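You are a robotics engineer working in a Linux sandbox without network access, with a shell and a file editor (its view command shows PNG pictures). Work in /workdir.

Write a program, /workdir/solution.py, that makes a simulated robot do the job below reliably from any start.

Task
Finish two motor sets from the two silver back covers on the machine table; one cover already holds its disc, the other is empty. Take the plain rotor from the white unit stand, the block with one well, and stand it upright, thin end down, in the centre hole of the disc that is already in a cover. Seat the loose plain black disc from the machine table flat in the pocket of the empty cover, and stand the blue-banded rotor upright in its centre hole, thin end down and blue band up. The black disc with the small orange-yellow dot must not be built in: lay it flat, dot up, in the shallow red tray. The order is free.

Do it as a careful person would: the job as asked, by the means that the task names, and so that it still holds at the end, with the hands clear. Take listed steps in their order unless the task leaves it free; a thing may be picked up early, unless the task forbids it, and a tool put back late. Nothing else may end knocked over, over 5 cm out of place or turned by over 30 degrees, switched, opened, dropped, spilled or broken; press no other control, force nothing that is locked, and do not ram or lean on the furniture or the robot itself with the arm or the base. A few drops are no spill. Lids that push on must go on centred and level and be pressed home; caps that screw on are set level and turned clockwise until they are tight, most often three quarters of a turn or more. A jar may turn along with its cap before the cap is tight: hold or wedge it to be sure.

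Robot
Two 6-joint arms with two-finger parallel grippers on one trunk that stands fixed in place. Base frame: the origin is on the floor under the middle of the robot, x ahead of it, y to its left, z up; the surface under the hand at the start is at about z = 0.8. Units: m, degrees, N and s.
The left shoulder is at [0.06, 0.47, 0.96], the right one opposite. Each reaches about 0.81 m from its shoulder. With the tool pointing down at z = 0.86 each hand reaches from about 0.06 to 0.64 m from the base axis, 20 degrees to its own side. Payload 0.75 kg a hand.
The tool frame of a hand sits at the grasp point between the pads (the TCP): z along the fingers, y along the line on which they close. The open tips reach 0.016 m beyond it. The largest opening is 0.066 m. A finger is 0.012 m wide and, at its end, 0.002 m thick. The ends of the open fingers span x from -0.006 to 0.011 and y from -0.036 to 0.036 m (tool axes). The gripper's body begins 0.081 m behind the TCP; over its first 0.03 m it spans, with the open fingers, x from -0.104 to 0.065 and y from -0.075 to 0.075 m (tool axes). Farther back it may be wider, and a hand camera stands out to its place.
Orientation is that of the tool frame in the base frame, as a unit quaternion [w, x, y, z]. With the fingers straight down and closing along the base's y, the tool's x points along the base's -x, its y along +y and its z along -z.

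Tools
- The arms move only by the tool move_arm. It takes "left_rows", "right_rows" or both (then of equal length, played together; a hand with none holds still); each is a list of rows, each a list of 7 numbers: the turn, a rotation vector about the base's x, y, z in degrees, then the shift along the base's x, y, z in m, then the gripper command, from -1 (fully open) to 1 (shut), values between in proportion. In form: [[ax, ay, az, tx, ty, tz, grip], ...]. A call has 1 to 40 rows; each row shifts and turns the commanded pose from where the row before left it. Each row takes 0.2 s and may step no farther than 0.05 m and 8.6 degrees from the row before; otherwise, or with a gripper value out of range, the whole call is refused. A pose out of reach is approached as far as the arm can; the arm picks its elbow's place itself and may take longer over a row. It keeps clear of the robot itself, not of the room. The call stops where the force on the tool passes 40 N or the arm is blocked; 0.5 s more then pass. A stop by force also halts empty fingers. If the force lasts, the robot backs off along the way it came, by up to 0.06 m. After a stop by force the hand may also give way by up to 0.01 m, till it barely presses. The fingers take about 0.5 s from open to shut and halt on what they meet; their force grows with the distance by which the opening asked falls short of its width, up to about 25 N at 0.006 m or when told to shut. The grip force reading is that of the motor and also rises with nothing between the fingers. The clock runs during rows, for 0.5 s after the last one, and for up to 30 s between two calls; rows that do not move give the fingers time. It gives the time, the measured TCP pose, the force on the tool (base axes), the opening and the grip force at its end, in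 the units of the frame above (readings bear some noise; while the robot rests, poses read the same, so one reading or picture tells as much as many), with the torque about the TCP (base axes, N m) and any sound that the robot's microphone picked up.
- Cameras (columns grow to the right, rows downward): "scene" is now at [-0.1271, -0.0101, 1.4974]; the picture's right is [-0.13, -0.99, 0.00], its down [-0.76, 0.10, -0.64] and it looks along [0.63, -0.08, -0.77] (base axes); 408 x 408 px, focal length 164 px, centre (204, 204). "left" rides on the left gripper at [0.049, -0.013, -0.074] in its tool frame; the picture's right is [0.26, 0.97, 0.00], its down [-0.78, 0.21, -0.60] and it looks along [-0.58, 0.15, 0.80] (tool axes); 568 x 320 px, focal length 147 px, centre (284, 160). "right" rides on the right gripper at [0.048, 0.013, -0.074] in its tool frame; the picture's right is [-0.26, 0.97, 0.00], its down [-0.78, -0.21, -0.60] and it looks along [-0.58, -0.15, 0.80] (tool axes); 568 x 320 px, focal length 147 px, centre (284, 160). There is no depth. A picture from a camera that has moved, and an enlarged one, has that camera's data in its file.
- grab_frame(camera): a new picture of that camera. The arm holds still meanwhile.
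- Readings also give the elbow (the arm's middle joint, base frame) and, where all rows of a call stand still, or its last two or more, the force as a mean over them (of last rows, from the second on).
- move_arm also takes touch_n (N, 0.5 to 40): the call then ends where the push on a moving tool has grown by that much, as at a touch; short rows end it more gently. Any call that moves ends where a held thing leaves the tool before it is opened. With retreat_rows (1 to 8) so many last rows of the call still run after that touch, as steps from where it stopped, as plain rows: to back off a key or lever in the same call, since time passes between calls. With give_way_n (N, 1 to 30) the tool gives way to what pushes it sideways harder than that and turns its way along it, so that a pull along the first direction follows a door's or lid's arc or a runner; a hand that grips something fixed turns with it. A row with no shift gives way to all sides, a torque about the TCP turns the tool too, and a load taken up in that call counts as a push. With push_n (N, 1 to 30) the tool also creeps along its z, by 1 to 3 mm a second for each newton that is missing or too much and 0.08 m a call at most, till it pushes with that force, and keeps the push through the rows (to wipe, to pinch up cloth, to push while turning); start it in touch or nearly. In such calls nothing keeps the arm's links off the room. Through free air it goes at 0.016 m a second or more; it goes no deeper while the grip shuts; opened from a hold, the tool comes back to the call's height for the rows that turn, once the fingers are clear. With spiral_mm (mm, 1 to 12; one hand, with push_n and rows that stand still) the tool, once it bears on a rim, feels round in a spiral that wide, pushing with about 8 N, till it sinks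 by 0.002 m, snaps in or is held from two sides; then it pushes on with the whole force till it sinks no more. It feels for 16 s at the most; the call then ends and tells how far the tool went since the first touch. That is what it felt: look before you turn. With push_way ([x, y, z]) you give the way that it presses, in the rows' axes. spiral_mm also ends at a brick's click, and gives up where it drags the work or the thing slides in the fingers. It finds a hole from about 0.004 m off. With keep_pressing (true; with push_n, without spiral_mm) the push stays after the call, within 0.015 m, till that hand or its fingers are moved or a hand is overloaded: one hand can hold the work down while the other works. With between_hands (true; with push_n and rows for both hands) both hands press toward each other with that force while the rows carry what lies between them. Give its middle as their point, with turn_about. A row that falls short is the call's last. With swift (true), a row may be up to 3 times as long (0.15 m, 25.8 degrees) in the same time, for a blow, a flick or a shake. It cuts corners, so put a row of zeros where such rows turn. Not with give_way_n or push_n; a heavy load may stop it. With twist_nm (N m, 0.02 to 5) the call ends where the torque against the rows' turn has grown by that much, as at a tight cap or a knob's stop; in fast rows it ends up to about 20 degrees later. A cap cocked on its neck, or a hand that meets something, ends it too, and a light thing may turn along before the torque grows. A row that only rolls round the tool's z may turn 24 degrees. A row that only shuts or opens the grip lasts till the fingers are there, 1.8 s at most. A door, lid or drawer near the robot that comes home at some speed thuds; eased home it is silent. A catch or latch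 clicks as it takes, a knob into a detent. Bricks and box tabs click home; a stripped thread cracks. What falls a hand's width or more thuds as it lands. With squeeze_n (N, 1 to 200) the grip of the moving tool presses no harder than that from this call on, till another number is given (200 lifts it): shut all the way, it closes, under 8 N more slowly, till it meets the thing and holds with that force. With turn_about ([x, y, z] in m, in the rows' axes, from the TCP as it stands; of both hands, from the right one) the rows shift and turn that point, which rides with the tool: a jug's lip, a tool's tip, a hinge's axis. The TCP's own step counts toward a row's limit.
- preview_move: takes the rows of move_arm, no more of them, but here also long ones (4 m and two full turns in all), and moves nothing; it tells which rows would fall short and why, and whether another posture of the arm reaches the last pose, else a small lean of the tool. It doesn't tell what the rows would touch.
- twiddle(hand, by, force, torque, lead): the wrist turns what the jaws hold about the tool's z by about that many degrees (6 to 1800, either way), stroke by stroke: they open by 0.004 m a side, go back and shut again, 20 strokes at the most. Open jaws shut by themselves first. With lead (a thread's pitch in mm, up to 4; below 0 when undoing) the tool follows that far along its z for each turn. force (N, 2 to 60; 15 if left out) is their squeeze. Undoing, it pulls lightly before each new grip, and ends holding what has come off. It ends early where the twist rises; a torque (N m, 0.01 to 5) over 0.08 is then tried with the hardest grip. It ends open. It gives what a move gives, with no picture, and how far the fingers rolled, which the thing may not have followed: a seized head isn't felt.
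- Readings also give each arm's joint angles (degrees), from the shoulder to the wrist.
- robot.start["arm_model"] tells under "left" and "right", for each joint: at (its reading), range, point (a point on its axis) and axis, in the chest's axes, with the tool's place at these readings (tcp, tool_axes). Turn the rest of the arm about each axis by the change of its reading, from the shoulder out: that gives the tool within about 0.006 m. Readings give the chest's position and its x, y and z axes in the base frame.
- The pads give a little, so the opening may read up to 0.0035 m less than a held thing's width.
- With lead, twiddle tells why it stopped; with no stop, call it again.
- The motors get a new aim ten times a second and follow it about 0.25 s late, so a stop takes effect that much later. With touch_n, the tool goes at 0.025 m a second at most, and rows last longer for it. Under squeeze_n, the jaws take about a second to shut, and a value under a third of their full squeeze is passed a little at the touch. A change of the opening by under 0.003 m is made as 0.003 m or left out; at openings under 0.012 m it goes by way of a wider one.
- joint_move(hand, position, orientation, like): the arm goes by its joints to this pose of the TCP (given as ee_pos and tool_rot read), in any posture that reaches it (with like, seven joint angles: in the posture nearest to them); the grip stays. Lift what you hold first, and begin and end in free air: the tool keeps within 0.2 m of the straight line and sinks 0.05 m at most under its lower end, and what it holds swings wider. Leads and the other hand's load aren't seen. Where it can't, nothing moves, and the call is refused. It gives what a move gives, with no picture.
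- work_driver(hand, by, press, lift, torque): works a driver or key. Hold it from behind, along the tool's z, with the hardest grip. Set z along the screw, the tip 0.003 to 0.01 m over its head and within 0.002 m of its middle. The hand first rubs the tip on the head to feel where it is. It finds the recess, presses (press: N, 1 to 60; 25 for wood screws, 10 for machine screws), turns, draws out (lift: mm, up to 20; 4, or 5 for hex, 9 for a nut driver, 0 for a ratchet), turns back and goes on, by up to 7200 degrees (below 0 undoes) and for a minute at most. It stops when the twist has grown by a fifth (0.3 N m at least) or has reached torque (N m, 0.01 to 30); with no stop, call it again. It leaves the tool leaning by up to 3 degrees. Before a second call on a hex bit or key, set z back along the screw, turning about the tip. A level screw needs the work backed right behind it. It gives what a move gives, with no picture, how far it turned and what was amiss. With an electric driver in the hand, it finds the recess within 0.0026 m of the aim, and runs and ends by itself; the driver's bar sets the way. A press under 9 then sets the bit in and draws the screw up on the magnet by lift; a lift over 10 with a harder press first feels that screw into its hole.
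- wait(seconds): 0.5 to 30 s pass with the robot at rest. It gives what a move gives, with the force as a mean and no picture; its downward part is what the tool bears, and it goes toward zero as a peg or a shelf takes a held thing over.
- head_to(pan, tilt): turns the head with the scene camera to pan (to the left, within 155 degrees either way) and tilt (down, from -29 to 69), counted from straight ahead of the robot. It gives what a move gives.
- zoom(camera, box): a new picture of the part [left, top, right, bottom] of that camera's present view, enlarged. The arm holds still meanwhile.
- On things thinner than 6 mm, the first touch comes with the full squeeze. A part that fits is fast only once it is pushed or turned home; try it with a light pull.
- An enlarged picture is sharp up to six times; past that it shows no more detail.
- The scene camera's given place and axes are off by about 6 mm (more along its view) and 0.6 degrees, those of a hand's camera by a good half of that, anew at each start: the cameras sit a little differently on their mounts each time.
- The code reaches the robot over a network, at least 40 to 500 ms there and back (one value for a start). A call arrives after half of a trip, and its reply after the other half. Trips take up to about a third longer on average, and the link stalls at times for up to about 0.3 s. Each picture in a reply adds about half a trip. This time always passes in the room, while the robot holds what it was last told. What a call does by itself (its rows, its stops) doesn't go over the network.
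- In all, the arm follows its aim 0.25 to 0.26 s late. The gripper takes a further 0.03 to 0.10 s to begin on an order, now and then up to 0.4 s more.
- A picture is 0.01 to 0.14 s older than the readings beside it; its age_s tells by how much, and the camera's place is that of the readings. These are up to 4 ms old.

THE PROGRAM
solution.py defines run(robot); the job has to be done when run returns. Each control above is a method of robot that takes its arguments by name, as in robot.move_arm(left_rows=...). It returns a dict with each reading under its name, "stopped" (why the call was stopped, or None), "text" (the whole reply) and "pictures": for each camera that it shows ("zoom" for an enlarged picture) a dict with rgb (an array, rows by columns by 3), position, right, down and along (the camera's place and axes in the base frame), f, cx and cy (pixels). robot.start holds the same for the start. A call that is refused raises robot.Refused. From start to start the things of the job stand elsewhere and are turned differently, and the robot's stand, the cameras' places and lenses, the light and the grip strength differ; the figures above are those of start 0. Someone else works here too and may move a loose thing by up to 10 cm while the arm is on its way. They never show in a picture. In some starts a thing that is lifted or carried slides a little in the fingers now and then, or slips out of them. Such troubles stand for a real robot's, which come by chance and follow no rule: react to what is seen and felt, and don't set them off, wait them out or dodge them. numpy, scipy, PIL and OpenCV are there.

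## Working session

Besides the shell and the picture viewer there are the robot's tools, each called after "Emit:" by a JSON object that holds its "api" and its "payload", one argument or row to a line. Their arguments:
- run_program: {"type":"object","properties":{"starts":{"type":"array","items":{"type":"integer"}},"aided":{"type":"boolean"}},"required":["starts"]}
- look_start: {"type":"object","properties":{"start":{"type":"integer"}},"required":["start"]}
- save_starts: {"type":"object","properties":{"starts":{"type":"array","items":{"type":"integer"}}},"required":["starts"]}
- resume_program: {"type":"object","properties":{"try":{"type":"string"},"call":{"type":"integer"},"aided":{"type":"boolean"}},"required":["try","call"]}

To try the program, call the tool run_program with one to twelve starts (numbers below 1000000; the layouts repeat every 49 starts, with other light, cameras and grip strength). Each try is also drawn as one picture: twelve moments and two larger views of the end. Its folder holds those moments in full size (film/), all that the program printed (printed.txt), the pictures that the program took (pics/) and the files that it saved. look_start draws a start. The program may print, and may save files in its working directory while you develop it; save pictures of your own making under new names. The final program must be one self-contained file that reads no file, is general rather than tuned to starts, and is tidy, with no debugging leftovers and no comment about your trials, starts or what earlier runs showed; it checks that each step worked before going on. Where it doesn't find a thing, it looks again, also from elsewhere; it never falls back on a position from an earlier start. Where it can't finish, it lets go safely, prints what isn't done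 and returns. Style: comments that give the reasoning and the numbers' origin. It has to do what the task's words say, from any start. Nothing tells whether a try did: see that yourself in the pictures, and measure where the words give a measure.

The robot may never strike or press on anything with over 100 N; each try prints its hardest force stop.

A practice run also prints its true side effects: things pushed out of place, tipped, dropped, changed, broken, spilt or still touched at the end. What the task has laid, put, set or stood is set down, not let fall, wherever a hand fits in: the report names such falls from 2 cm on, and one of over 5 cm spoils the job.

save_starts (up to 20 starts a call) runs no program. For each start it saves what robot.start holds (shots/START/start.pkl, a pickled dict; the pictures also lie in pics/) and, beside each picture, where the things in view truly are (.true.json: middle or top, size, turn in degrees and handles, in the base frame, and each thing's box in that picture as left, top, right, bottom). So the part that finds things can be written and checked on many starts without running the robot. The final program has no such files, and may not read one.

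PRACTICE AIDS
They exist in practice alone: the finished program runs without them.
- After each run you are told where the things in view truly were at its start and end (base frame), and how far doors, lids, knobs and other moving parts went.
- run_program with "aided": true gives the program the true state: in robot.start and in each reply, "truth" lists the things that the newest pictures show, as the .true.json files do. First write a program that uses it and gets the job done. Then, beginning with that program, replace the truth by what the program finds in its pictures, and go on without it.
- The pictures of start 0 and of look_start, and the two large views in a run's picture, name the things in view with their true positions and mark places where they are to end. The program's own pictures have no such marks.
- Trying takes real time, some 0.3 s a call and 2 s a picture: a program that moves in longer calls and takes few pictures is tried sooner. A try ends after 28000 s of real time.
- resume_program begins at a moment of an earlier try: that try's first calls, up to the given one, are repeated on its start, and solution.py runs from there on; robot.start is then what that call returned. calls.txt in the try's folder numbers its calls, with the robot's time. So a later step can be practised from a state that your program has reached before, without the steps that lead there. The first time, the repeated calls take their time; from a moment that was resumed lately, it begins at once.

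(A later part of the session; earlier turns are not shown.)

```bash
cd /workdir/dev; cat parts/80_job.py
```

```text
# ---------------------------------------------------------------- the job

class Job:
    """Takes, carries and sets down; every step is checked with a camera before the next."""

    ATTEMPTS, RETRIES, ROUNDS = 8, 5, 70    # grips on one thing, tries with one grip, steps in all
    # Places and headings of the left hand, mirrored for the right, that overlook half the table.
    LOOKOUTS = [((0.46, 0.24, 1.06), -50 * DEG), ((0.42, 0.12, 1.06), 0.0)]

    def __init__(self, robot):
        self.world = world = World(robot)
        self.planner, self.errors = Planner(world), (Trouble, robot.Refused)
        # What goes where, in this order: no rotor stands in the way of the first one, and the
        # pocket is filled before the dotted disc passes over it and might fall in.
        self.anchors = {world.plain_rotor: world.built_in_disc, world.plain_disc: world.empty_cover,
                        world.dotted_disc: world.tray, world.blue_rotor: world.plain_disc}
        self.attempts, self.retries, self.searches = collections.Counter(), 0, 0
        self.relays = collections.Counter()     # tries left to take up a thing that fell into its berth

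    def has_berth(self, thing):
        """Whether the place for a thing is known and, for the blue-banded rotor, built."""
        anchor = self.anchors[thing]
        return self.is_done(anchor) if anchor in self.anchors else anchor.is_known

    def is_done(self, thing):
        anchor = self.anchors[thing]
        if not thing.is_known or thing.holder or not self.has_berth(thing):
            return False
        pose = inverse(anchor.pose) @ thing.pose
        if anchor is self.world.tray:
            return Tray.holds(pose) and tilt_of(pose) < 4 * DEG and not thing.may_be_flipped
        if is_disc(thing):
            return thing.is_seated and thing.host is anchor
        foot = apply(pose, Rotor.FOOT * UP)
        return np.hypot(*foot[:2]) < 4 * MM and foot[2] < -15 * MM and tilt_of(pose) < 6 * DEG

    def berth_of(self, thing):
        anchor = self.anchors[thing]
        if anchor is self.world.tray:
            places = apply(frame(axes=anchor.pose[:3, :3]), [(x * MM, y * MM, Tray.FLOOR + Disc.THICKNESS)
                                                             for x in (-22, 0, 22) for y in (-22, 0, 22)])
            return Berth(anchor, [frame(place, turn) for place in places for turn in HEADINGS], rise=45 * MM)
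        if is_disc(thing):      # the pocket has no room for fingers, so they come to rest on its rim
            place, touching = (Cover.TOP - RIM_BELOW_TIPS + Disc.THICKNESS) * UP, (anchor,)
            return Berth(anchor, [frame(place, turn) for turn in HEADINGS], touching)
        place, touching = -(Cover.seat[2, 3] + Rotor.FOOT) * UP, (anchor, anchor.host)
        return Berth(anchor, [frame(place, turn) for turn in HEADINGS], touching, rise=45 * MM)

    def park(self, arm):
        """Beside the work, where the head sees past the arm."""
        place = 0.33, np.sign(arm.chain.shoulder[1]) * 0.44, 1.04
        if np.linalg.norm(arm.tool[:3, 3] - place) > 0.03:
            self.planner.travel(arm, frame(place, attitude(0, 0)))

    def make_way(self, arm):
        for other in self.world.arms:
            if other is not arm:
                self.park(other)

    def take(self, thing, arm, grip, stance):
        world, part, width = self.world, inverse(grip), width_of(thing, grip)
        out = way_out(thing, thing.pose, thing.pose @ stance @ grip)

        def short_of_it(share, more=0.0):
            """The pose at which the thing would lie in a hand that is still on its way in."""
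            return shifted(thing.pose, share * out + more * unit(out))

        arm.set_jaws(opening_for(width))
        stands = [short_of_it(1, more) @ stance @ grip for more in (0.05, 0.025, 0)]
        self.planner.travel(arm, next((tool for tool in stands if self.planner.is_clear(arm, tool)), stands[-1]))
        world.measure_fingers(arm)
        world.confirm(arm, thing)
        world.look_round(arm, 2, thing)
        arm.line(part, short_of_it(1))
        world.confirm(arm, thing)
        arm.settle(part, short_of_it(1), spreads((1.5, 1.5, 3), (1.5, 1.5, 4)))
        out = way_out(thing, thing.pose, arm.tool)
        arm.line(part, short_of_it(0, 2 * MM), step=5 * MM)
        world.confirm(arm, thing)
        arm.settle(part, thing.pose, spreads((1.2, 1.2, 0.8) if is_disc(thing) else 2, (1.5, 1.5, 4)))
        arm.set_jaws(0)
        if thing.holder:
            if arm.opening < width - 5.5 * MM:
                raise Trouble(f"the {arm.side} hand has missed the {thing.name}")
            thing.holder.held, thing.may_be_flipped = None, False
        # The jaws centre the thing. Its y is laid along them, as it can slide only across that.
        local = inverse(arm.tool) @ thing.pose
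        across = unit(np.cross([0, 1, 0], local[:3, 2]))
        local = frame(local[:3, 3] * [1, 0, 1], np.c_[across, np.cross(local[:3, 2], across), local[:3, 2]])
        thing.put(arm.tool @ local, spreads((1, 0.5, 1), (1.5, 2, 0)), arm)
        arm.held, arm.held_width, self.retries = thing, width - 1.5 * MM, 0
        self.check_hold(arm)
        self.relays[thing] = 0

    def check_hold(self, arm):
        self.check_width(arm)
        self.world.confirm(arm, arm.held)

    def check_width(self, arm):
        """The pads give by up to 3.5 mm. A rotor that slides down is caught by its thin shaft."""
        thing, reading = arm.held, f"the fingers, which read {arm.opening / MM:.0f} mm"
        if abs(arm.opening - arm.held_width) < 4 * MM:
            return
        if not is_disc(thing) and arm.opening > 8 * MM:
            self.world.find_in_hand(arm)
            raise Trouble(f"the {thing.name} has slid in {reading}")
        if is_disc(thing) and thing.place[2] > TABLE_Z + 25 * MM:
            thing.may_be_flipped = True
            if thing is self.world.dotted_disc:
                self.relays[thing] = 2      # even if it has landed in the tray, it is to be laid there
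        self.world.lose(thing)
        raise Trouble(f"the {thing.name} is not in {reading}")

    def lift(self, arm):
        """Straight up until the load is clear. Only a rotor in a hole has to keep its own line."""
        thing = arm.held
        if is_lying(thing, thing.pose) and thing.lowest < TABLE_Z + 4 * MM:
            shift = self.planner.way_in(arm, thing, thing.pose, inverse(thing.local))[1]
            if shift.any():
                arm.drag(shift)
                self.check_hold(arm)
        if is_disc(thing) or tilt_of(thing.pose) > 25 * DEG:
            way, tolerance = UP, spreads((3, 3, 0.3), (1, 1, 3))
        else:
            way, tolerance = thing.pose[:3, 2], spreads(0.1, (0.1, 0.1, 3))
        goal = shifted(thing.pose, self.planner.rise_to_clear(thing) * way)
        for _ in range(3):
            if thing.place[2] > goal[2, 3] - 7 * MM:
                return
            arm.line(thing.local, goal, 4 * MM, tolerance)
        raise Trouble(f"the {thing.name} does not come up")

    def bring_over(self, arm, berth):
        """Carry the load to above a berth. Gives its pose there as a function of the height."""
        grip = inverse(arm.held.local)
        merit, choice = self.planner.best_choice(arm, arm.held, grip, berth)
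        if merit == -np.inf:
            self.retries = max(self.retries, self.RETRIES - 1)      # only another grip can help
            raise Trouble(f"the {arm.side} hand cannot set the {arm.held.name} down there")
        self.planner.travel(arm, berth.pose(choice, berth.rise) @ grip)
        return functools.partial(berth.pose, choice)

    def set_down(self, arm, berth):
        world, thing, host = self.world, arm.held, berth.anchor.host or berth.anchor

        def look():
            self.check_hold(arm)
            return world.confirm(arm, host)

        self.lift(arm)
        self.check_hold(arm)
        if thing.may_be_flipped and not world.is_face_up(arm):
            return self.turn_over(arm)
        thing.may_be_flipped = False
        goal = self.bring_over(arm, berth)
        look()
        world.look_round(arm, 2, host)
        if not is_disc(thing):
            self.insert(arm, berth.anchor, goal, look)
            self.let_go(arm, host.pose @ Rotor.on_foot, spreads(0.5, (0.7, 0.7, 0)), host)
            world.confirm(arm, host)
            if not world.look(arm, thing):
                world.lose(thing)
                raise Trouble(f"the {thing.name} is not seen upright in its cover")
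            return
        arm.line(thing.local, goal(10 * MM))
        if host is world.tray:      # its wall may now hide half of the disc
            self.check_width(arm)
            world.confirm(arm, host)
            self.lower_disc(arm, goal, 4)
            self.let_go(arm, goal(0), spreads((4, 4, 1), (1, 1, 0)), host)
            world.confirm(arm, thing)
        else:
            look()
            self.lower_disc(arm, goal, 0.8)
            self.let_go(arm, host.pose @ Cover.seat, spreads((1.5, 1.5, 0), 0), host)
            self.check_seat(arm, thing)

    def turn_over(self, giver):
        """Hand a disc that has fallen face down to the other hand, which takes it from beneath."""
        disc, taker = giver.held, next(arm for arm in self.world.arms if arm is not giver)
        pose, grip, stance = self.planner.meeting(giver, taker)
        self.planner.travel(giver, pose @ inverse(disc.local))
        self.check_hold(giver)
        disc.flip()
        try:
            self.take(disc, taker, grip, stance)
        finally:
            if giver.held:
                disc.flip()
            empty = taker if giver.held else giver
            self.withdraw(empty)
            self.park(empty)

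    def lower_disc(self, arm, goal, play):
        """Centre it to within the play (mm) for where it passes a pocket's rim, and bring it to rest."""
        part = arm.held.local
        arm.settle(part, shifted(goal(2 * MM), 3.5 * MM * arm.arc(part)), spreads((play, play, 2), (1.5, 1.5, 4)), 8)
        for below in (1.5, 4, 8):
            arm.dip(part, goal(-below * MM))
            if arm.held.place[2] < goal(1.2 * MM)[2, 3]:
                break

    def check_seat(self, arm, disc):
        """A disc that has caught on the pocket's rim slopes by 10 degrees and lies 5 mm too high."""
        world, cover = self.world, disc.host
        world.belief.loosen(disc.name, spreads((1.5, 1.5, 3), (6, 6, 0)))
        world.confirm(arm, cover)
        if not world.look(arm, disc):
            world.lose(disc)
            raise Trouble(f"the {disc.name} does not show in the pocket")
        if disc.local[2, 3] - Cover.seat[2, 3] < 2.5 * MM and tilt_of(disc.local) < 5 * DEG:
            world.seat(disc, cover)
            world.look(arm, cover)

    def point_at(self, thing, *offsets):
        """Bring a hand that reaches all these offsets from a thing to the first of them. Gives the
        arm, and the end of its shut fingers as a level frame."""
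        arm, axes = self.planner.pointer(thing.place + offsets, self.world.with_contents(thing))
        self.make_way(arm)
        self.planner.travel(arm, frame(thing.place + offsets[0], axes) @ inverse(Gripper.POINT))
        return arm, Gripper.POINT @ frame(axes=axes.T)

    def stroke(self, thing, start, *onward):
        """Draw the shut fingertips through these offsets from a thing, and off it. Gives the arm."""
        arm, tip = self.point_at(thing, start + 30 * MM * UP, start, *onward)
        self.world.measure_fingers(arm)
        self.world.confirm(arm, thing)
        arm.set_jaws(0)
        arm.line(tip, frame(thing.place + start))
        arm.settle(tip, frame(thing.place + start), spreads((1.5, 1.5, 1), 5))
        for offset in onward:
            arm.line(tip, frame(thing.place + offset), step=2 * MM, free=False)
        arm.line(tip, frame(thing.place + onward[-1] + 45 * MM * UP))
        arm.set_jaws(opening_for(2 * Disc.RADIUS))
        return arm

    def push_home(self, disc):
        """Look closely at a disc that lies over the pocket. If it has caught on the rim, the shut
        fingertips push its high edge toward the middle, where it drops in."""
        cover, height = disc.host, (Cover.TOP + 4 * MM) * UP
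        self.check_seat(self.point_at(cover, 75 * MM * UP)[0], disc)
        if not disc.is_seated:
            high = -unit(disc.pose[:3, 2] * [1, 1, 0])
            start = (disc.place - cover.place) * [1, 1, 0] + (Disc.RADIUS + 12 * MM) * high
            arm = self.stroke(cover, start + height, (Cover.POCKET - 3 * MM) * high + height)
            disc.put(cover.pose @ Cover.seat, spreads((1.5, 1.5, 0), 0), host=cover)
            self.check_seat(arm, disc)

    def insert(self, arm, disc, goal, look):
        """Put the rotor's foot through the disc and on into the bearing in the pocket's floor."""
        world, rotor, cover, depth = self.world, arm.held, disc.host, Cover.seat[2, 3]

        def foot_to(height, back=0.0):
            """The foot, and its goal at a height over the disc's face, or farther back on its arc."""
            foot = rotor.local @ Rotor.foot
            return foot, shifted(goal(depth + height) @ Rotor.foot, aside * [1, 1, 0] + back * arm.arc(foot))

        def height():
            return -arm.miss(arm.joints, *foot_to(0))[0][2]

        def look_twice():
            if not any([look(), world.look(None, cover)]):
                raise Trouble("no camera shows the hole")

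        def enters(level, back):
            """Line up for a hole's mouth and dip into it; whether the foot gets past."""
            arm.settle(*foot_to(level - 0.5 * MM, back), spreads((0.6, 0.6, 1.5), (1.5, 1.5, 5)))
            for below in (4.5, 6, 9):
                arm.dip(*foot_to(level - below * MM))
                if height() < level - 2.5 * MM:
                    return True
            return False

        # The hand's camera is unsure along its line of sight, which the head sees from the side.
        # If the foot still lands on the hub, the hole is felt for all round; the foot's chamfer
        # finds it from 1.5 mm off.
        for aside in np.vstack([0 * UP, 0 * UP, 2.3 * MM * circle(6)[[0, 3, 1, 4, 2, 5]]]):
            arm.line(*foot_to(6 * MM))
            look_twice()
            if enters(0, 3.5 * MM):
                break
        else:
            raise Trouble("the rotor does not go into the disc")
        # The disc has 2 mm of play and now goes along with the foot, but the bearing is in the
        # cover's middle. After a miss, the disc shows where the foot really is.
        aside = aside + cover.place - disc.place
        for around in np.vstack([0 * UP, 1.3 * MM * circle(4), 0 * UP]):
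            if enters(-Disc.THICKNESS, 4.5 * MM):
                break
            arm.line(*foot_to(-5 * MM))
            world.belief.loosen(disc.name, disc.sliding(1.5, 0))
            look_twice()
            aside = (rotor.pose @ Rotor.foot)[:3, 3] + cover.place - 2 * disc.place + around
        else:
            raise Trouble("the rotor does not go into the bearing")
        for _ in range(3):
            arm.line(*foot_to(-depth - 3 * MM), step=3 * MM, free=False)
            if height() > -depth + 4 * MM:      # it may be home all the same, having slid in the fingers
                look_twice()
            if height() < -depth + 4 * MM:
                return
        raise Trouble("the rotor does not go home")

    def let_go(self, arm, pose, sigma, host=None):
        """Open and draw back; the thing should then be at this pose, give or take sigma."""
        thing, arm.held = arm.held, None
        thing.put(pose, sigma, host=host)
        arm.set_jaws(opening_for(2 * thing.shape.RADIUS))
        arm.shift(way_out(thing, pose, arm.tool) + (30 * MM * UP if is_disc(thing) else 0), step=5 * MM)

    def put_aside(self, arm, berth=None):
        """Lay what a hand holds on a free place of the table. This has to work even unseen."""
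        thing = arm.held
        berth = berth or Berth(None, [pose for spare in self.planner.spare_berths(thing) for pose in spare.poses])
        self.lift(arm)
        goal = self.bring_over(arm, berth)
        self.check_width(arm)
        self.world.look_round(arm, 2)
        arm.line(thing.local, goal(10 * MM))
        arm.line(thing.local, goal(-4 * MM), step=3 * MM, free=False)
        self.let_go(arm, goal(0), spreads(0.5, 0.3))
        self.world.belief.loosen(thing.name, thing.sliding(5, 5))

    def put_down_here(self, arm):
        """The last resort with a load: lower it where it is, until it meets something."""
        thing = arm.held
        with contextlib.suppress(*self.errors):
            arm.shift((TABLE_Z - thing.lowest) * UP, step=3 * MM, free=False)
        with contextlib.suppress(*self.errors):
            self.let_go(arm, thing.pose, spreads(5, 5))
        self.world.lose(thing)

    def withdraw(self, arm):
        """Open an empty hand and draw it off whatever it is near: along its fingers, or else up."""
        if arm.grip > 0.9:
            arm.set_jaws(opening_for(arm.opening))
        for way in -arm.tool[:3, 2], UP:
            if self.planner.free_room(arm, arm.joints) < 10 * MM:
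                with contextlib.suppress(Trouble):
                    arm.shift(52 * MM * way, step=5 * MM)

    def take_stock(self):
        """Clear the head's view and look at everything."""
        for arm in self.world.arms:
            self.withdraw(arm)
            self.park(arm)
            self.world.measure_fingers(arm)
        self.world.survey()

    def search_by_hand(self):
        """Look for what the head does not find from above either half of the table."""
        self.searches += 1
        for arm in self.world.arms:
            if len(self.world.known()) < len(self.world.things):
                side = np.sign(arm.chain.shoulder[1])
                place, heading = self.LOOKOUTS[self.searches % len(self.LOOKOUTS)]
                self.planner.travel(arm, frame(np.multiply(place, (1, side, 1)), attitude(side * heading, 30 * DEG)))
                self.world.look_round(arm, 3)
                self.world.survey(arm, recheck=False)
                self.park(arm)

    def go_on_with(self, arm):
        """After trouble with a thing in the hand: find its berth again, or else lay it aside."""
        thing = arm.held
        self.check_width(arm)
        self.retries += 1
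        if self.retries > self.RETRIES + 2:
            return self.put_down_here(arm)
        self.lift(arm)
        for eye in arm, None:
            if not self.has_berth(thing):
                self.world.survey(eye, recheck=False)
        if self.has_berth(thing) and self.retries < self.RETRIES:
            self.set_down(arm, self.berth_of(thing))
        else:
            self.put_aside(arm)

    def tow(self, thing):
        """Draw a thing that lies against something, or too far out, to where it can be gripped:
        a disc with the fingertips in its bore, a rotor by a shaft, by which it cannot be lifted."""
        if is_disc(thing) and thing.lowest < TABLE_Z + 8 * MM and (shift := self.planner.hooking(thing)).any():
            arm = self.stroke(thing, 6 * MM * UP, -6 * MM * UP, shift - 6 * MM * UP)
            thing.put(shifted(thing.pose, shift), spreads((4, 4, 1), (3, 3, 0)), host=thing.host)
            self.world.confirm(arm, thing)
        elif is_lying(thing, thing.pose) and (plan := self.planner.towing(thing)):
            (arm, grip, stance), shift = plan
            self.make_way(arm)
            try:
                self.take(thing, arm, grip, stance)
                arm.drag(shift)
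            finally:
                if arm.held:
                    self.let_go(arm, thing.pose, spreads(3, 3))
        else:
            self.world.doubt(thing)
            raise Trouble(f"no hand can bring the {thing.name} to its place")

    def move(self, thing):
        """Bring a thing to its berth, or to where the other hand reaches it."""
        self.attempts[thing] += 1
        self.relays[thing] -= 1
        if thing.in_cover and thing.host is self.anchors[thing] and np.hypot(*thing.local[:2, 3]) < Cover.POCKET:
            return self.push_home(thing)
        berth = self.berth_of(thing)
        plan = self.planner.plan(thing, berth)
        if not plan:
            return self.tow(thing)
        (arm, grip, stance), spare = plan
        self.make_way(arm)
        self.take(thing, arm, grip, stance)
        if spare:
            self.put_aside(arm, spare)
        else:
            self.set_down(arm, berth)

    def run(self):
        """Work until a look from the head shows all done, or nothing is left to try."""
        world, in_doubt = self.world, True
        for _ in range(self.ROUNDS):
            try:
                laden = next((arm for arm in world.arms if arm.held), None)
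                if laden:
                    self.go_on_with(laden)
                    continue
                if in_doubt:
                    self.take_stock()
                ready = [thing for thing in self.anchors if thing.is_known and self.has_berth(thing)
                         and (self.relays[thing] > 0 or not self.is_done(thing)) and self.attempts[thing] < self.ATTEMPTS]
                if world.stand.shape is FullStand:      # not found yet, and tall enough to be hit on any way
                    ready = []
                if len(world.known()) < len(world.things) and self.searches < (1 if ready else 4):
                    self.search_by_hand()
                elif ready:
                    self.move(min(ready, key=lambda thing: self.attempts[thing] // 3))
                elif in_doubt:
                    break
                in_doubt = not ready
            except self.errors as trouble:
                print(trouble)
                in_doubt = True

    def wind_up(self):
        """Leave nothing in the hands and say what is missing."""
        for arm in self.world.arms:
            if arm.held:
                with contextlib.suppress(*self.errors):
                    self.put_aside(arm)
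            if arm.held:
                self.put_down_here(arm)
        for thing, anchor in self.anchors.items():
            if not self.is_done(thing):
                print(f"Not done: the {thing.name} is not seen in place in the {anchor.name}.")


def run(robot):
    job = Job(robot)
    try:
        job.run()
    finally:
        job.wind_up()
```

```bash
cd /workdir/dev; ./lg.sh 059_start198 | grep -E "DROP|PRINT|TOW|TAKE|ASIDE|STOP|LOSE|INHAND" | cut -c1-190 | head -80; ls ../runs/059_start198; cat lg.sh
```

```text
 10.8 c13 TAKE plain rotor left lean 50
 88.0 c34 DROP plain rotor 10/12 [454.8 167.5 928.1] tilt 2
 91.4 c36 PRINT provoked
 91.4 c38 INHAND plain rotor local [41.5 0.1 33.9] err [-0.6 1.2 0.7] tilt 1.4/1
 91.4 c38 PRINT the plain rotor has slid in the fingers, which read 18 mm
 107.2 c41 DROP plain rotor 1/1 [465.8 179.8 912.1] tilt 0
 110.6 c43 PRINT provoked
 110.6 c43 PRINT the plain rotor is not in the fingers, which read 0 mm
 118.4 c54 TAKE plain rotor left lean 60
 224.3 c95 TAKE plain disc right lean 15
 237.0 c103 PRINT the right camera does not show the plain disc where it should be
 248.3 c114 TAKE plain disc right lean 5
 283.4 c130 DROP plain disc 4/17 [413.5 -197.4 867.3] tilt 1
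 287.3 c132 PRINT provoked
 287.3 c132 PRINT the plain disc is not in the fingers, which read 0 mm
 294.5 c143 TAKE plain disc right lean 15
 349.2 c174 TAKE dotted disc right lean 35
 380.0 c190 PRINT the right arm stopped: stopped in row 5 (right hand): the held thing left the tool; the commanded pose is now the measured one
 380.0 c190 PRINT the dotted disc is not in the fingers, which read 0 mm
 389.0 c201 TAKE dotted disc right lean 35
 434.9 c218 DROP dotted disc 24/27 [741.8 -302.8 902.7] tilt 3
 438.4 c220 PRINT provoked
 438.4 c220 PRINT the dotted disc is not in the fingers, which read 0 mm
 451.5 c232 TAKE dotted disc right lean 45
 478.3 c238 PRINT the right camera does not show the dotted disc where it should be
 491.5 c249 TAKE blue rotor right lean 60
 549.4 c266 DROP blue rotor 30/30 [502.6 -148.2 914.8] tilt 0
 552.9 c268 PRINT provoked
 552.9 c270 INHAND blue rotor local [-44.9 -0.8 -21.1] err [10.5 20.7 100.4] tilt 1.8/12
 552.9 c270 PRINT the blue rotor has slid in the fingers, which read 12 mm
 552.9 c274 INHAND blue rotor local [-45 -0.1 -20.9] err [9.8 21.2 100.5] tilt 1.9/12
 552.9 c274 PRINT the right camera does not show the blue rotor where it should be
 552.9 c278 INHAND blue rotor local [-45 -0.1 -20.9] err [9.7 21.2 100.6] tilt 1.9/12
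 552.9 c278 PRINT the right camera does not show the blue rotor where it should be
 552.9 c282 INHAND blue rotor local [-44.9 -0.1 -20.9] err [9.7 21.2 100.7] tilt 1.9/12
 552.9 c282 PRINT the right camera does not show the blue rotor where it should be
 552.9 c286 INHAND blue rotor local [-44.9 -0.1 -20.9] err [9.7 21.3 100.8] tilt 1.9/12
 552.9 c286 PRINT the right camera does not show the blue rotor where it should be
 552.9 c286 ASIDE blue rotor None
 585.7 c287 PRINT the blue rotor is not in the fingers, which read 6 mm
 593.7 c298 TAKE blue rotor right lean 65
 651.7 c312 DROP blue rotor 34/35 [384.8 -362.2 922] tilt 2
 655.1 c314 PRINT provoked
 655.1 c316 INHAND blue rotor local [41 -1.5 14.8] err [7 6.7 2.7] tilt 6.1/6
 655.1 c316 PRINT the blue rotor has slid in the fingers, which read 17 mm
 830.2 c428 PRINT the rotor does not go home
 842.2 c437 PRINT no camera shows the hole
 852.6 c446 PRINT no camera shows the hole
 863.3 c455 PRINT no camera shows the hole
 867.1 c456 ASIDE blue rotor None
 896.3 c473 TAKE blue rotor right lean 55
 976.2 c513 TAKE dotted disc right lean 45
 992.2 c519 PRINT the right camera does not show the dotted disc where it should be
calls.txt
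film
film.png
log.txt
moves.pkl
pics
printed.txt
solution.py
start.pkl
v001.pkl
v003.pkl
v003.png
v004.pkl
v004.png
v005.pkl
v005.png
v006.pkl
v006.png
v007.pkl
v007.png
v008.pkl
v008.png
v009.pkl
v009.png
v010.pkl
v010.png
v011.pkl
v011.png
v012.pkl
v012.png
v013.pkl
v013.png
v014.pkl
v014.png
v015.pkl
v015.png
v016.pkl
v023.pkl
v023.png
v024.pkl
v024.png
v025.pkl
v025.png
v026.pkl
v026.png
v027.pkl
v027.png
v028.pkl
v028.png
v029.pkl
v029.png
v030.pkl
v030.png
v031.pkl
v031.png
v032.pkl
v032.png
v033.pkl
v033.png
v034.pkl
v034.png
v035.pkl
v035.png
v036.pkl
v036.png
v037.pkl
v037.png
v038.pkl
v038.png
v039.pkl
v039.png
v040.pkl
v042.pkl
v042.png
v043.pkl
v043.png
v044.pkl
v044.png
v045.pkl
v045.png
v046.pkl
v046.png
v047.pkl
v047.png
v048.pkl
v048.png
v049.pkl
v049.png
v050.pkl
v050.png
v051.pkl
v051.png
v052.pkl
v059.pkl
v059.png
v060.pkl
v060.png
v061.pkl
v061.png
v062.pkl
v062.png
v063.pkl
v063.png
v064.pkl
v064.png
v065.pkl
v065.png
v066.pkl
v073.pkl
v073.png
v074.pkl
v074.png
v075.pkl
v075.png
v076.pkl
v076.png
v077.pkl
v077.png
v078.pkl
v078.png
v079.pkl
v079.png
v080.pkl
v080.png
v081.pkl
v081.png
v082.pkl
v082.png
v083.pkl
v083.png
v084.pkl
v084.png
v085.pkl
v085.png
v086.pkl
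v086.png
v087.pkl
v087.png
v088.pkl
v088.png
v089.pkl
v089.png
v090.pkl
v090.png
v091.pkl
v091.png
v092.pkl
v092.png
v093.pkl
v093.png
v094.pkl
v094.png
v095.pkl
v095.png
v096.pkl
v096.png
v097.pkl
v097.png
v098.pkl
v098.png
v099.pkl
v099.png
v100.pkl
v106.pkl
v106.png
v107.pkl
v107.png
v108.pkl
v108.png
v109.pkl
v109.png
v110.pkl
v110.png
v111.pkl
v111.png
v112.pkl
v112.png
v113.pkl
v113.png
v114.pkl
v114.png
v115.pkl
v121.pkl
v121.png
v122.pkl
v122.png
v123.pkl
v123.png
v124.pkl
v130.pkl
v130.png
v131.pkl
v131.png
v132.pkl
v132.png
v133.pkl
v133.png
v134.pkl
v134.png
v135.pkl
v135.png
v136.pkl
v136.png
v137.pkl
v137.png
v138.pkl
v138.png
v139.pkl
v139.png
v140.pkl
v140.png
v141.pkl
v141.png
v142.pkl
v142.png
v143.pkl
v143.png
v144.pkl
v144.png
v145.pkl
v145.png
v146.pkl
v146.png
v147.pkl
v147.png
v148.pkl
v148.png
v149.pkl
v149.png
v150.pkl
v150.png
v151.pkl
v151.png
v152.pkl
v152.png
v153.pkl
v153.png
v154.pkl
v154.png
v155.pkl
v155.png
v156.pkl
v156.png
v157.pkl
v160.pkl
v164.pkl
v164.png
v165.pkl
v165.png
v166.pkl
v166.png
v167.pkl
v167.png
v168.pkl
v168.png
v169.pkl
v169.png
v170.pkl
v170.png
v171.pkl
v171.png
v172.pkl
v172.png
v173.pkl
v173.png
v174.pkl
v174.png
v175.pkl
v175.png
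v176.pkl
v176.png
v177.pkl
v177.png
v178.pkl
v178.png
v179.pkl
v179.png
v180.pkl
v180.png
v181.pkl
v183.pkl
v183.png
v184.pkl
v184.png
v185.pkl
v185.png
v186.pkl
v188.pkl
v188.png
v189.pkl
v189.png
v190.pkl
v190.png
v191.pkl
v193.pkl
v193.png
v194.pkl
v194.png
v195.pkl
v195.png
v196.pkl
v198.pkl
v198.png
v199.pkl
v199.png
v200.pkl
v200.png
v201.pkl
v203.pkl
v203.png
v204.pkl
v204.png
v205.pkl
v207.pkl
v207.png
v208.pkl
v208.png
v209.pkl
v209.png
v210.pkl
v212.pkl
v212.png
v213.pkl
v213.png
v214.pkl
v214.png
v215.pkl
v217.pkl
v217.png
v218.pkl
v218.png
v219.pkl
v220.pkl
v221.pkl
v221.png
v222.pkl
v222.png
v223.pkl
v224.pkl
v225.pkl
v225.png
v226.pkl
v226.png
v227.pkl
v228.pkl
v229.pkl
v229.png
v230.pkl
v230.png
v231.pkl
v231.png
v232.pkl
v232.png
v233.pkl
v233.png
v234.pkl
v234.png
v235.pkl
v235.png
v236.pkl
v236.png
v237.pkl
v238.pkl
v239.pkl
v239.png
v240.pkl
v240.png
v241.pkl
v241.png
v242.pkl
v242.png
v243.pkl
v243.png
v244.pkl
v244.png
v245.pkl
v245.png
v246.pkl
v246.png
v247.pkl
v248.pkl
v249.pkl
v249.png
v250.pkl
v250.png
v251.pkl
v251.png
v252.pkl
v252.png
v253.pkl
v253.png
v254.pkl
v254.png
v255.pkl
v255.png
v256.pkl
v256.png
v257.pkl
v258.pkl
v259.pkl
v259.png
v260.pkl
v260.png
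v261.pkl
v261.png
v262.pkl
v262.png
v263.pkl
v270.pkl
v270.png
v271.pkl
v271.png
v272.pkl
v272.png
v273.pkl
v273.png
v274.pkl
v274.png
v275.pkl
v275.png
v276.pkl
v276.png
v277.pkl
v277.png
v278.pkl
v278.png
v279.pkl
v279.png
v280.pkl
v280.png
v281.pkl
v281.png
v282.pkl
v282.png
v283.pkl
v283.png
v284.pkl
v284.png
v285.pkl
v285.png
v286.pkl
v286.png
v287.pkl
v287.png
v288.pkl
v290.pkl
v290.png
v291.pkl
v291.png
v292.pkl
v292.png
v293.pkl
v293.png
v294.pkl
v294.png
v295.pkl
v295.png
v296.pkl
v296.png
v297.pkl
v297.png
v298.pkl
#!/bin/bash
# lg.sh RUN_startS [from] [to]
cat /workdir/runs/$1/log.txt | sed 's/  */ /g; s/\[ /[/g; s/ \]/]/g; s/blue-banded/blue/; s/ true \[[^]]*\]//; s/\.\([] ]\)/\1/g; s/ [0-9.]*s$//' | cut -c1-170 | sed -n "${2:-1},${3:-\$}p"
```

```bash
cd /workdir/dev; cat parts/60_world.py
```

```text
# ---------------------------------------------------------------- seeing the things

class Thing:
    """A part with its pose: on the table, in a hand (holder), or in a cover or the tray (host).

    It moves with its holder or host. Its correction is in its own axes.
    """

    def __init__(self, belief, name, shape):
        self.belief, self.name, self.bare_shape = belief, name, shape
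        self.family = next(kind for kind in (Disc, Cover, Rotor, Stand, Tray) if issubclass(shape, kind))
        self.base = self.holder = self.host = self.last_pose = None
        self.is_seated = False      # a disc that is known to lie flat in its cover's pocket
        self.is_shy = False         # a hand's camera has found it where the head did not
        self.may_be_flipped = False     # a disc that has fallen, until its proper face is seen
        self.wrong = []             # places where it was believed to be and could not be had
        self.surprise = 0.0         # how far from the belief it was last seen, in standard deviations

    def put(self, pose, sigma, holder=None, host=None):
        self.holder, self.host, self.is_shy = holder, host, False
        self.base = inverse(self.carrier_pose) @ pose
        self.belief.reset(self.name, sigma)

    def flip(self):
        """Count a held disc's other face as its top."""
        self.put(self.pose @ Disc.underside, spreads(0.5, 0.5), self.holder)

    @property
    def in_cover(self):
        return self.host is not None and self.host.family is Cover

    @property
    def shape(self):
        return SeatedDisc if is_disc(self) and self.in_cover else self.bare_shape

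    @property
    def is_known(self):
        return self.base is not None

    @property
    def local(self):
        return corrected(self.base, self.belief[self.name])

    @property
    def keys(self):
        carrier = self.holder or self.host
        return [self.name] + (carrier.keys if carrier else [])

    @property
    def carrier_pose(self):
        return self.holder.tool if self.holder else self.host.pose if self.host else np.eye(4)

    @property
    def pose(self):
        return self.carrier_pose @ self.local

    @property
    def place(self):
        return self.pose[:3, 3]

    @property
    def lowest(self):
        return apply(self.pose, self.shape.surface())[:, 2].min()

    def sliding(self, shift_mm, turn_degrees):
        """Spread of a move over the table, in the thing's axes."""
        upward = np.abs(self.pose[2, :3]).round()
        return spreads(shift_mm * (1 - upward), turn_degrees * upward)


def is_disc(thing):
    return thing.family is Disc


def is_lying(thing, pose):
    return not is_disc(thing) and abs(pose[2, 2]) < 0.5


class Eye:
    """A camera; it takes enlarged pictures of given places."""

    def __init__(self, robot, belief, arm, arms):
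        self.robot, self.belief, self.arm, self.arms_in_view = robot, belief, arm, [arm] if arm else arms
        self.name = arm.side if arm else "scene"
        self.whole = View(robot.start["pictures"][self.name])
        self.keys = arm.keys if arm else ["scene"]
        if not arm:
            belief.reset("scene", spreads((6, 6, 10), 0.6))     # as the task states

    @property
    def pose(self):
        if self.arm:
            return self.arm.tool @ self.arm.camera_in_tool
        return corrected(self.whole.read_pose, self.belief["scene"])

    def bounds(self, points):
        """Corners of the part of the whole picture in which these points lie."""
        pixels = np.clip(self.whole.project(apply(inverse(self.pose), points)), 0, self.whole.size)
        return pixels.min(0), pixels.max(0)

    def zoom(self, corner, size):
        picture = self.robot.zoom(camera=self.name, box=np.r_[corner, corner + size].tolist())["pictures"]["zoom"]
        if self.arm:        # it may have crept on since its last reading
            self.arm.note_pose(View(picture).read_pose @ inverse(self.arm.mount))
        return picture

    def masked(self, view):
        """The view with those fingers marked that are nearer than what they hold."""
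        view.hidden[:] = 0
        for arm in self.arms_in_view:
            tool = inverse(self.pose) @ arm.tool
            for finger in Gripper.on_both(Gripper.HULL, arm.opening):
                if np.linalg.norm(apply(tool, finger).mean(0)) < np.linalg.norm(tool[:3, 3]):
                    hull = cv2.convexHull(np.rint(view.project(apply(tool, finger))).astype(np.int32))
                    cv2.fillConvexPoly(view.hidden, hull, 1)
                    cv2.polylines(view.hidden, [hull], True, 1, thickness=9)
        return view

    def close_up(self, points, margin):
        """The points with a margin (px of the whole picture), enlarged six times at the most."""
        low, high = self.bounds(points)
        size = self.whole.size * np.clip(((high - low + 2 * margin) / self.whole.size).max(), 1 / 6, 1)
        return self.masked(View(self.zoom(np.clip((low + high - size) / 2, 0, self.whole.size - size), size)))

    def panorama(self, points):
        """Enlarged tiles joined to one picture; each is scaled to the whole picture's exposure."""
        size = self.whole.size // (4 if self.arm else 6)
        low, high = self.bounds(points)
        counts = np.clip(np.ceil((high - low) / size), 1, self.whole.size // size).astype(int)
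        first = np.clip((low + high - counts * size) // 2, 0, self.whole.size - counts * size).astype(int)
        whole = self.robot.grab_frame(camera=self.name)["pictures"][self.name]["rgb"]
        corners = [first + size * [i, j] for j in range(counts[1]) for i in range(counts[0])]
        tiles = [self.zoom(corner, size) for corner in corners]
        parts = [tile["rgb"] * whole[v:v + size[1], u:u + size[0]].mean() / tile["rgb"].mean()
                 for tile, (u, v) in zip(tiles, corners)]
        rows = [np.hstack(parts[k:k + counts[0]]) for k in range(0, len(parts), counts[0])]
        return self.masked(View({**tiles[0], "rgb": np.vstack(rows).astype(np.float32)}))


class World:
    """The arms, the cameras and the things, and all looking."""

    LOW, HIGH = np.array([(0.21, -0.54), (0.81, 0.54)])     # the part of the table that the hands reach

    def __init__(self, robot):
        self.belief = belief = Belief()
        self.arms = [Arm(robot, belief, side) for side in ("right", "left")]
        self.eyes = {arm: Eye(robot, belief, arm, self.arms) for arm in [None] + self.arms}
        self.measured, self.front = set(), self.find_front(self.eyes[None].whole)
        self.things = [Thing(belief, name, shape) for name, shape in (
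            ("stand", FullStand), ("tray", Tray), ("filled cover", FullCover), ("empty cover", EmptyCover),
            ("built-in disc", Disc), ("plain disc", Disc), ("dotted disc", Disc),
            ("blue-banded rotor", BlueRotor), ("plain rotor", Rotor))]
        (self.stand, self.tray, self.filled_cover, self.empty_cover, self.built_in_disc,
         self.plain_disc, self.dotted_disc, self.blue_rotor, self.plain_rotor) = self.things
        self.built_in_disc.is_seated = True

    @classmethod
    def cells(cls, size):
        """The middles of the squares that cover the searched part of the table, on the floor."""
        return np.array(list(itertools.product(*map(np.arange, cls.LOW + size / 2, cls.HIGH, (size, size)), [0])))

    @staticmethod
    def find_front(view):
        """The x of the table's near edge: where the head's picture grows brighter all across."""
        xs, ys = np.meshgrid(np.arange(0.17, 0.4, 2 * MM), np.arange(-0.25, 0.25, 0.01), indexing="ij")
        points = apply(inverse(view.read_pose), np.stack([xs, ys, 0 * xs + TABLE_Z], -1))
        brightness = sample(view.rgb, view.project(points)).mean(2)
        steps = np.median(brightness[10:] - brightness[:-10], axis=1)
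        return xs[5:-5, 0][steps > 0.8 * steps.max()].mean()

    def known(self, *left_out):
        return [thing for thing in self.things if thing.is_known and thing not in left_out]

    def with_contents(self, thing):
        return [thing] + [part for part in self.things if part.host is thing]

    def lose(self, thing):
        """Its place is no longer known. It may only be hidden, so the arms keep off where it stood."""
        for part in reversed(self.with_contents(thing)):
            if is_disc(part):       # it may lie over the bearing
                self.empty_cover.bare_shape = Cover
            if part.holder:
                part.holder.held = None
            part.last_pose = None if part.holder or part.is_shy else part.pose
            part.base = part.holder = part.host = None

    def doubt(self, thing):
        """Give up a thing's place, and trust that place less in later searches."""
        thing.wrong.append(thing.place)
        self.lose(thing)

    @staticmethod
    def seat(disc, cover):
        """Note that a disc lies flat in a pocket, somewhere within its play."""
        disc.is_seated, cover.bare_shape = True, Cover
        disc.put(cover.pose @ Cover.seat, spreads((1.5, 1.5, 0.2), (0.1, 0.1, 0)), host=cover)

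    def screens(self, thing):
        """The neighbours that may hide part of a thing."""
        return [(inverse(other.pose) @ thing.pose, other.shape.cylinders) for other in self.known(thing)
                if len(other.shape.cylinders) and np.linalg.norm(other.place - thing.place) < 0.25]

    def expect(self, eye, thing):
        """The thing's pose before a camera: as a function of the belief, its blocks, and its spread."""
        def pose_of():
            return inverse(eye.pose) @ thing.pose
        keys = list(dict.fromkeys(eye.keys + thing.keys))
        jacobian = self.belief.linearise(pose_of, keys)[1]
        return pose_of, keys, jacobian @ self.belief.cov @ jacobian.T

    def match(self, view, eye, thing):
        """The thing's outline fitted near where it is believed to be, or None if it is not there."""
        pose_of, _, spread = self.expect(eye, thing)
        screens = self.screens(thing)
        fit = best_fit(view, lambda pose: thing.shape.edges(pose, screens), pose_of(), spread, thing.shape.misfit)
        # Lying, a bare rotor mirrors the table, so that its flanks may not show at all.
        least = 0.33 if thing is self.plain_rotor and is_lying(thing, thing.pose) else Fit.FIRM
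        return fit if fit and fit.support > least and fit.surprise < 5.5 else None

    def measure(self, view, eye, thing):
        fit = self.match(view, eye, thing)
        if fit:
            self.belief.update(*self.expect(eye, thing)[:2], fit)
            thing.surprise = fit.surprise
        return fit

    def sweep(self, view, eye, thing):
        """Poses on the table at which the picture looks like a thing, the likeliest first."""
        shape, peaks, poses = thing.shape, [], []
        above = view.from_above(eye.pose, self.LOW - 0.12, self.HIGH + 0.12, 0.85 * MM)
        for cell, yaw in itertools.product(self.cells(shape.cell), shape.yaws):
            pose = inverse(above.read_pose) @ frame(cell, rot(yaw * UP)) @ shape.resting
            points, pixels, normals, looks = in_picture(above, shape.edges(pose)[::2], pose)
            if len(pixels) > 12:
                per_metre = above.f / points[:, 2].mean()
                reach = (shape.cell / 2 + 2 * MM) * per_metre
                scores, shifts = above.score_shifts(pixels, normals, looks, reach, 1.2, 2, evened(normals))
                is_peak = (scores > 0.2) & (scores == cv2.dilate(scores, np.ones((21, 21))))
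                peaks += [(score, pose, shift / per_metre) for score, shift in zip(scores[is_peak], shifts[is_peak])]
        twins = [inverse(other.pose) for other in self.known(thing) if other.family is thing.family]
        for _, pose, shift in sorted(peaks, key=lambda peak: -peak[0])[:3000]:
            pose = above.read_pose @ shifted(pose, np.r_[shift, 0])
            if (len(poses) < 12 and pose[0, 3] > self.front - 15 * MM
                    and all(np.linalg.norm((pose - other) @ [0, 0, 0.03, 1]) > 0.02 for other in poses)
                    and all(shape.gap((into @ pose)[None, :3, 3]) > 5 * MM for into in twins)
                    and shape.has_colour(view, inverse(eye.pose) @ pose)):
                poses.append(pose)
        return poses

    def in_view(self, arm, thing, view=None):
        """The outline points of a thing and its contents that a camera should see, in its frame."""
        eye, points = self.eyes[arm], []
        view = view or eye.masked(eye.whole)
        for part in self.with_contents(thing):
            pose = inverse(eye.pose) @ part.pose
            points.append(in_picture(view, part.shape.edges(pose, self.screens(part)), pose)[0])
        return np.vstack(points)

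    def look(self, arm, thing):
        """Measure a thing with a hand's camera, or the head's; whether it shows where it should.

        What a hand holds is measured in the same picture, which ties the two together best.
        So is what a cover holds, which shows that the cover is there as well as its outline does.
        """
        eye, points = self.eyes[arm], self.in_view(arm, thing)
        if len(points) < 20:
            return False
        pose_of, _, spread = self.expect(eye, thing)
        rates = eye.whole.pixel_rates(points, pose_of()[:3, 3])
        margin = 3 + 3 * np.sqrt(np.einsum("nki,ij,nkj->nk", rates, spread, rates).max())
        view = eye.close_up(apply(eye.pose, points), margin)
        shows = any([self.measure(view, eye, part) for part in self.with_contents(thing)])
        for load in self.known(thing):
            if load.holder and len(self.in_view(arm, load, view)) > 0.6 * len(self.in_view(arm, load)):
                self.measure(view, eye, load)
        return shows

    def confirm(self, arm, thing):
        """Look at a thing that may have shifted. False if it is out of the camera's view.

        A wider second look comes before giving it up. So it does if a held thing has moved at all
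        clearly: it has then mostly moved much farther than the first fit dared to follow.
        """
        if len(self.in_view(arm, thing)) < 20:
            return False
        shows = False
        for width in (1, 5):
            if thing.holder:    # the pads fix it across the jaws; it can slide and swing between them
                self.belief.loosen(thing.name, width * spreads((1.5, 0.15, 1.5), (0.8, 2.5, 0)))
            else:
                self.belief.loosen(thing.name, width * thing.sliding(1.5, 1.5))
            shows = self.look(arm, thing) or shows
            if shows and (width > 1 or not thing.holder or thing.surprise < 1.5):
                return True
        if not thing.holder:
            self.doubt(thing)
        elif thing.family is Rotor and self.find_in_hand(arm):
            return True
        raise Trouble(f"the {self.eyes[arm].name} camera does not show the {thing.name} where it should be")

    def is_face_up(self, arm):
        """Whether a held disc shows the face with the two screws. They stand out by 70 grey
        levels or more; the underside is plain black."""
        eye, spots = self.eyes[arm], apply(arm.held.pose, Disc.spots)
        view = eye.close_up(spots, 10)
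        specks = cv2.subtract(cv2.blur(view.rgb, (3, 3)), cv2.medianBlur(view.rgb, 31))
        return sample(specks, view.project(apply(inverse(eye.pose), spots))[None]).mean(2).max() > 35

    def find_in_hand(self, arm):
        """Search with both cameras for a rotor that has slid or swung far in the fingers.

        The opening tells which of its steps they hold. It has swung toward hanging, or its foot
        has dragged. If no camera shows it, the least change is supposed. True if it turns out
        not to have moved: over a black disc its thin end may just be too dark for the hand's camera.
        """
        rotor, before, sigma = arm.held, arm.held.pose, spreads((5, 0.5, 5), (1.5, 6, 0))
        hanging = angle_about([0, 1, 0], rotor.local[:3, 2], arm.tool[2, :3])
        swings = np.arange(min(0, hanging) // (15 * DEG) - 1, max(0, hanging) // (15 * DEG) + 3) * 15 * DEG
        guesses = sorted((arm.tool @ frame(Gripper.PAD, rot([0, swing, 0]) @ rotor.local[:3, :3]) @ frame(-height * UP)
                          for swing in swings for height in Rotor.heights_for(arm.opening)),
                         key=lambda guess: np.linalg.norm((guess - before) @ Rotor.foot[:, 3]))
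        points = np.vstack([apply(guess, Rotor.surface()) for guess in guesses])
        views = [(eye.close_up(points, 3), eye) for eye in (self.eyes[None], self.eyes[arm])]

        def support(guess):
            rotor.put(guess, sigma, arm)
            return sum(fit.support - 0.01 * fit.surprise ** 2 for view in views if (fit := self.match(*view, rotor)))

        rotor.put(max(guesses, key=support), sigma, arm)
        arm.held_width = arm.opening
        shows = any([self.measure(*view, rotor) for view in views])
        return shows and np.linalg.norm((rotor.pose - before) @ Rotor.foot[:, 3]) < 3 * MM

    def look_round(self, arm, count, *left_out):
        """Measure the things nearest to a hand. They are its landmarks and its obstacles."""
        near = sorted((thing for thing in self.known(self.tray, *left_out) if not (thing.holder or thing.host)),
                      key=lambda thing: np.linalg.norm(thing.place - arm.tool[:3, 3]))
        for thing in near:
            if count and self.look(arm, thing):
                count -= 1

    def measure_fingers(self, arm):
        """Find the camera's true place on the hand from where it sees the fingertips, once."""
        def pose_of():
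            return inverse(arm.camera_in_tool)
        if arm in self.measured:
            return
        rows, eye, keys = Gripper.outline(arm.opening), self.eyes[arm], arm.keys[2:]
        view = eye.close_up(apply(arm.tool, rows[:, :3]), 10)
        view.hidden[:] = 0
        pose, jacobian = self.belief.linearise(pose_of, keys)
        for width in (1, 2):
            fit = best_fit(view, lambda _: rows, pose, width ** 2 * jacobian @ self.belief.cov @ jacobian.T)
            if fit and fit.support > 0.8:
                self.belief.update(pose_of, keys, fit)
                self.measured.add(arm)
                return

    def room_round(self, thing, points):
        """The least gap between these points and all things but one."""
        return min((other.shape.gap(apply(inverse(other.pose), points)).min() for other in self.known(thing)),
                   default=np.inf)

    def is_free(self, thing, pose, least):
        """Whether a disc or rotor at this pose would be at least so far from the other things."""
        return thing.family not in (Disc, Rotor) or self.room_round(thing, apply(pose, thing.shape.surface())) > least

    def is_itself(self, view, thing, pose):
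        """Tell look-alikes apart by their colour, the dot and the band."""
        if not thing.shape.has_colour(view, pose, self.screens(thing)):
            return False
        if thing is self.plain_disc:
            return not Disc.has_dot(view, pose)
        if thing is self.dotted_disc:   # dot down, it is the disc that is left over
            return Disc.has_dot(view, pose) or thing.may_be_flipped and self.plain_disc.is_known
        return thing is not self.plain_rotor or not BlueRotor.has_colour(view, pose)

    def whereabouts(self, view, eye, thing):
        """Groups of guesses for a missing thing: (pose, host, how far it may slide, whether it may slope).

        A thing that has fallen may lie on another, and aslant. That is the last thing to suppose.
        """
        def raised(pose, height):
            """Nearer to the camera, on the same line of sight."""
            sight = (eye.pose - pose)[:3, 3]
            return shifted(pose, sight * height / sight[2])

        covers = [cover for cover in (self.filled_cover, self.empty_cover) if cover.is_known]
        stands = [self.stand] if self.stand.is_known else []
        if thing.family is Rotor:
            yield [(cover.pose @ Rotor.on_foot, cover, 0.7, False) for cover in covers]
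            yield [(stand.pose @ Stand.seat, None, 8, False) for stand in stands]
        swept = [(pose, None) for pose in self.sweep(view, eye, thing)]
        if is_disc(thing) and self.tray.is_known:
            swept = [(raised(pose, Tray.FLOOR), self.tray) if Tray.holds(inverse(self.tray.pose) @ pose)
                     else (pose, None) for pose, _ in swept]
        yield [(pose, host, 8, False) for pose, host in swept if self.is_free(thing, pose, -8 * MM)]
        if thing.family not in (Disc, Rotor):
            return
        yield [(raised(pose, Stand.TOP), None, 8, False) for (pose, _), stand in itertools.product(swept, stands)
               if np.hypot(*(raised(pose, Stand.TOP) - stand.pose)[:2, 3]) < 1.3 * Stand.HALF]
        if is_disc(thing):
            yield [(shifted(cover.pose @ Cover.seat, 5 * MM * UP), cover, 8, True) for cover in covers]
        else:       # with its foot only in the disc, a rotor leans by 17 degrees
            yield [(cover.pose @ frame(Cover.FLOOR * UP, rot(axis * 17 * DEG)) @ Rotor.on_foot, cover, 3, True)
                   for cover in covers for axis in circle(10)]
        yield [(raised(pose, height * MM), host, 8, True) for pose, host in swept for height in (8, 24, 40)]

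    def find(self, view, eye, thing):
        """Search a picture for a thing whose place is not known."""
        def suppose(pose, host, play, slopes):
            thing.put(pose, spreads(0.3, 0.2), host=host)
            self.belief.loosen(thing.name, thing.sliding(play, 0.75 * play))
            if slopes:
                self.belief.loosen(thing.name, spreads(4 if host else 8, (8, 8, 0)))

        def is_mistaken(twin, place):
            """A disc may lie on a seated one, but then not on the same line of sight."""
            if twin.is_seated:
                return np.linalg.norm(np.cross(twin.place - place, unit(place - eye.pose[:3, 3]))) < 8 * MM
            return np.linalg.norm(twin.place - place) < 0.035

        def credit(fit, slopes):
            """The support, less what chance adds to an outline that may slope, and less for each
            time that the place has proved wrong. In a coarse or cut view clutter fits too."""
            pose = eye.pose @ fit.pose
            place = pose[:3, 3]
            rows = thing.shape.edges(fit.pose, self.screens(thing))
            whole = max(len(rows), 0.75 * len(thing.shape.edges(fit.pose)))
            if (fit.pose[2, 3] / view.f > 1.4 * MM or len(in_picture(view, rows, fit.pose)[0]) < 0.8 * whole
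                    or not self.is_itself(view, thing, fit.pose)
                    or is_lying(thing, pose) and not self.is_free(thing, pose, -12 * MM)
                    or any(is_mistaken(other, place) for other in self.known(thing) if other.family is thing.family)):
                return 0.0
            wrong = sum(np.linalg.norm(place - other) < 0.04 for other in thing.wrong)
            return fit.even_support - 0.07 * slopes - 0.04 * wrong

        found, most = [], 0.0
        for group in self.whereabouts(view, eye, thing):
            for guess in group:
                suppose(*guess)
                fit = self.match(view, eye, thing)
                if fit and (worth := credit(fit, guess[3])) > 0.45:
                    away = 0 if thing.last_pose is None else np.linalg.norm((guess[0] - thing.last_pose)[:3, 3])
                    found.append((worth - 0.01 * fit.surprise ** 2 - away, guess, fit))
                    most = max(most, worth)
            thing.base = thing.host = None
            if most > thing.shape.sure:
                break
        if found:
            _, (*guess, slopes), fit = max(found, key=lambda entry: entry[0])
            suppose(*guess, slopes)
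            if not thing.in_cover:      # the guess is from this same picture, so it is no knowledge
                self.belief.loosen(thing.name, thing.sliding(100, 30))
            self.belief.update(*self.expect(eye, thing)[:2], fit)
            if thing is self.dotted_disc:       # on its dot it slopes by 4 degrees
                thing.may_be_flipped = not Disc.has_dot(view, fit.pose)
                slopes = slopes or thing.may_be_flipped
            if slopes:      # one view does not settle that
                self.belief.loosen(thing.name, spreads(4, (5, 5, 0)))
            thing.is_shy = eye.arm is not None

    def survey(self, arm=None, recheck=True):
        """Search the table from the head or from a hand for what is missing. With recheck, each
        thing is first looked for at its last place, unless its neighbours hide most of it."""
        eye = self.eyes[arm]
        view = eye.panorama(np.vstack([self.cells(0.12) + (x, 0, TABLE_Z) for x in (-0.05, 0.2)]))    # for what stands out
        for thing in self.things if recheck else ():
            if thing.is_known and thing.shape is not SeatedDisc:
                pose = inverse(eye.pose) @ thing.pose
                is_bare = len(thing.shape.edges(pose, self.screens(thing))) > 0.6 * len(thing.shape.edges(pose))
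                if not thing.in_cover:
                    self.belief.loosen(thing.name, thing.sliding(2, 2))
                if not self.measure(view, eye, thing) and is_bare and not thing.is_shy:
                    self.lose(thing)
        cover_of = {self.built_in_disc: self.filled_cover, self.plain_disc: self.empty_cover}
        for thing in self.things:
            if thing.is_known:
                continue
            if thing is self.plain_rotor and self.stand.shape is FullStand:
                if self.stand.is_known:         # they have been found as one, and now go their own ways
                    self.stand.bare_shape = Stand
                    thing.put(self.stand.pose @ Stand.seat, spreads((4, 4, 0.3), (0.2, 0.2, 0)))
                    self.measure(view, eye, thing)
            elif not thing.is_seated:
                self.find(view, eye, thing)
            elif cover_of[thing].is_known:      # it stays in its pocket, though a rotor may hide it
                self.seat(thing, cover_of[thing])
                self.measure(view, eye, thing)
```

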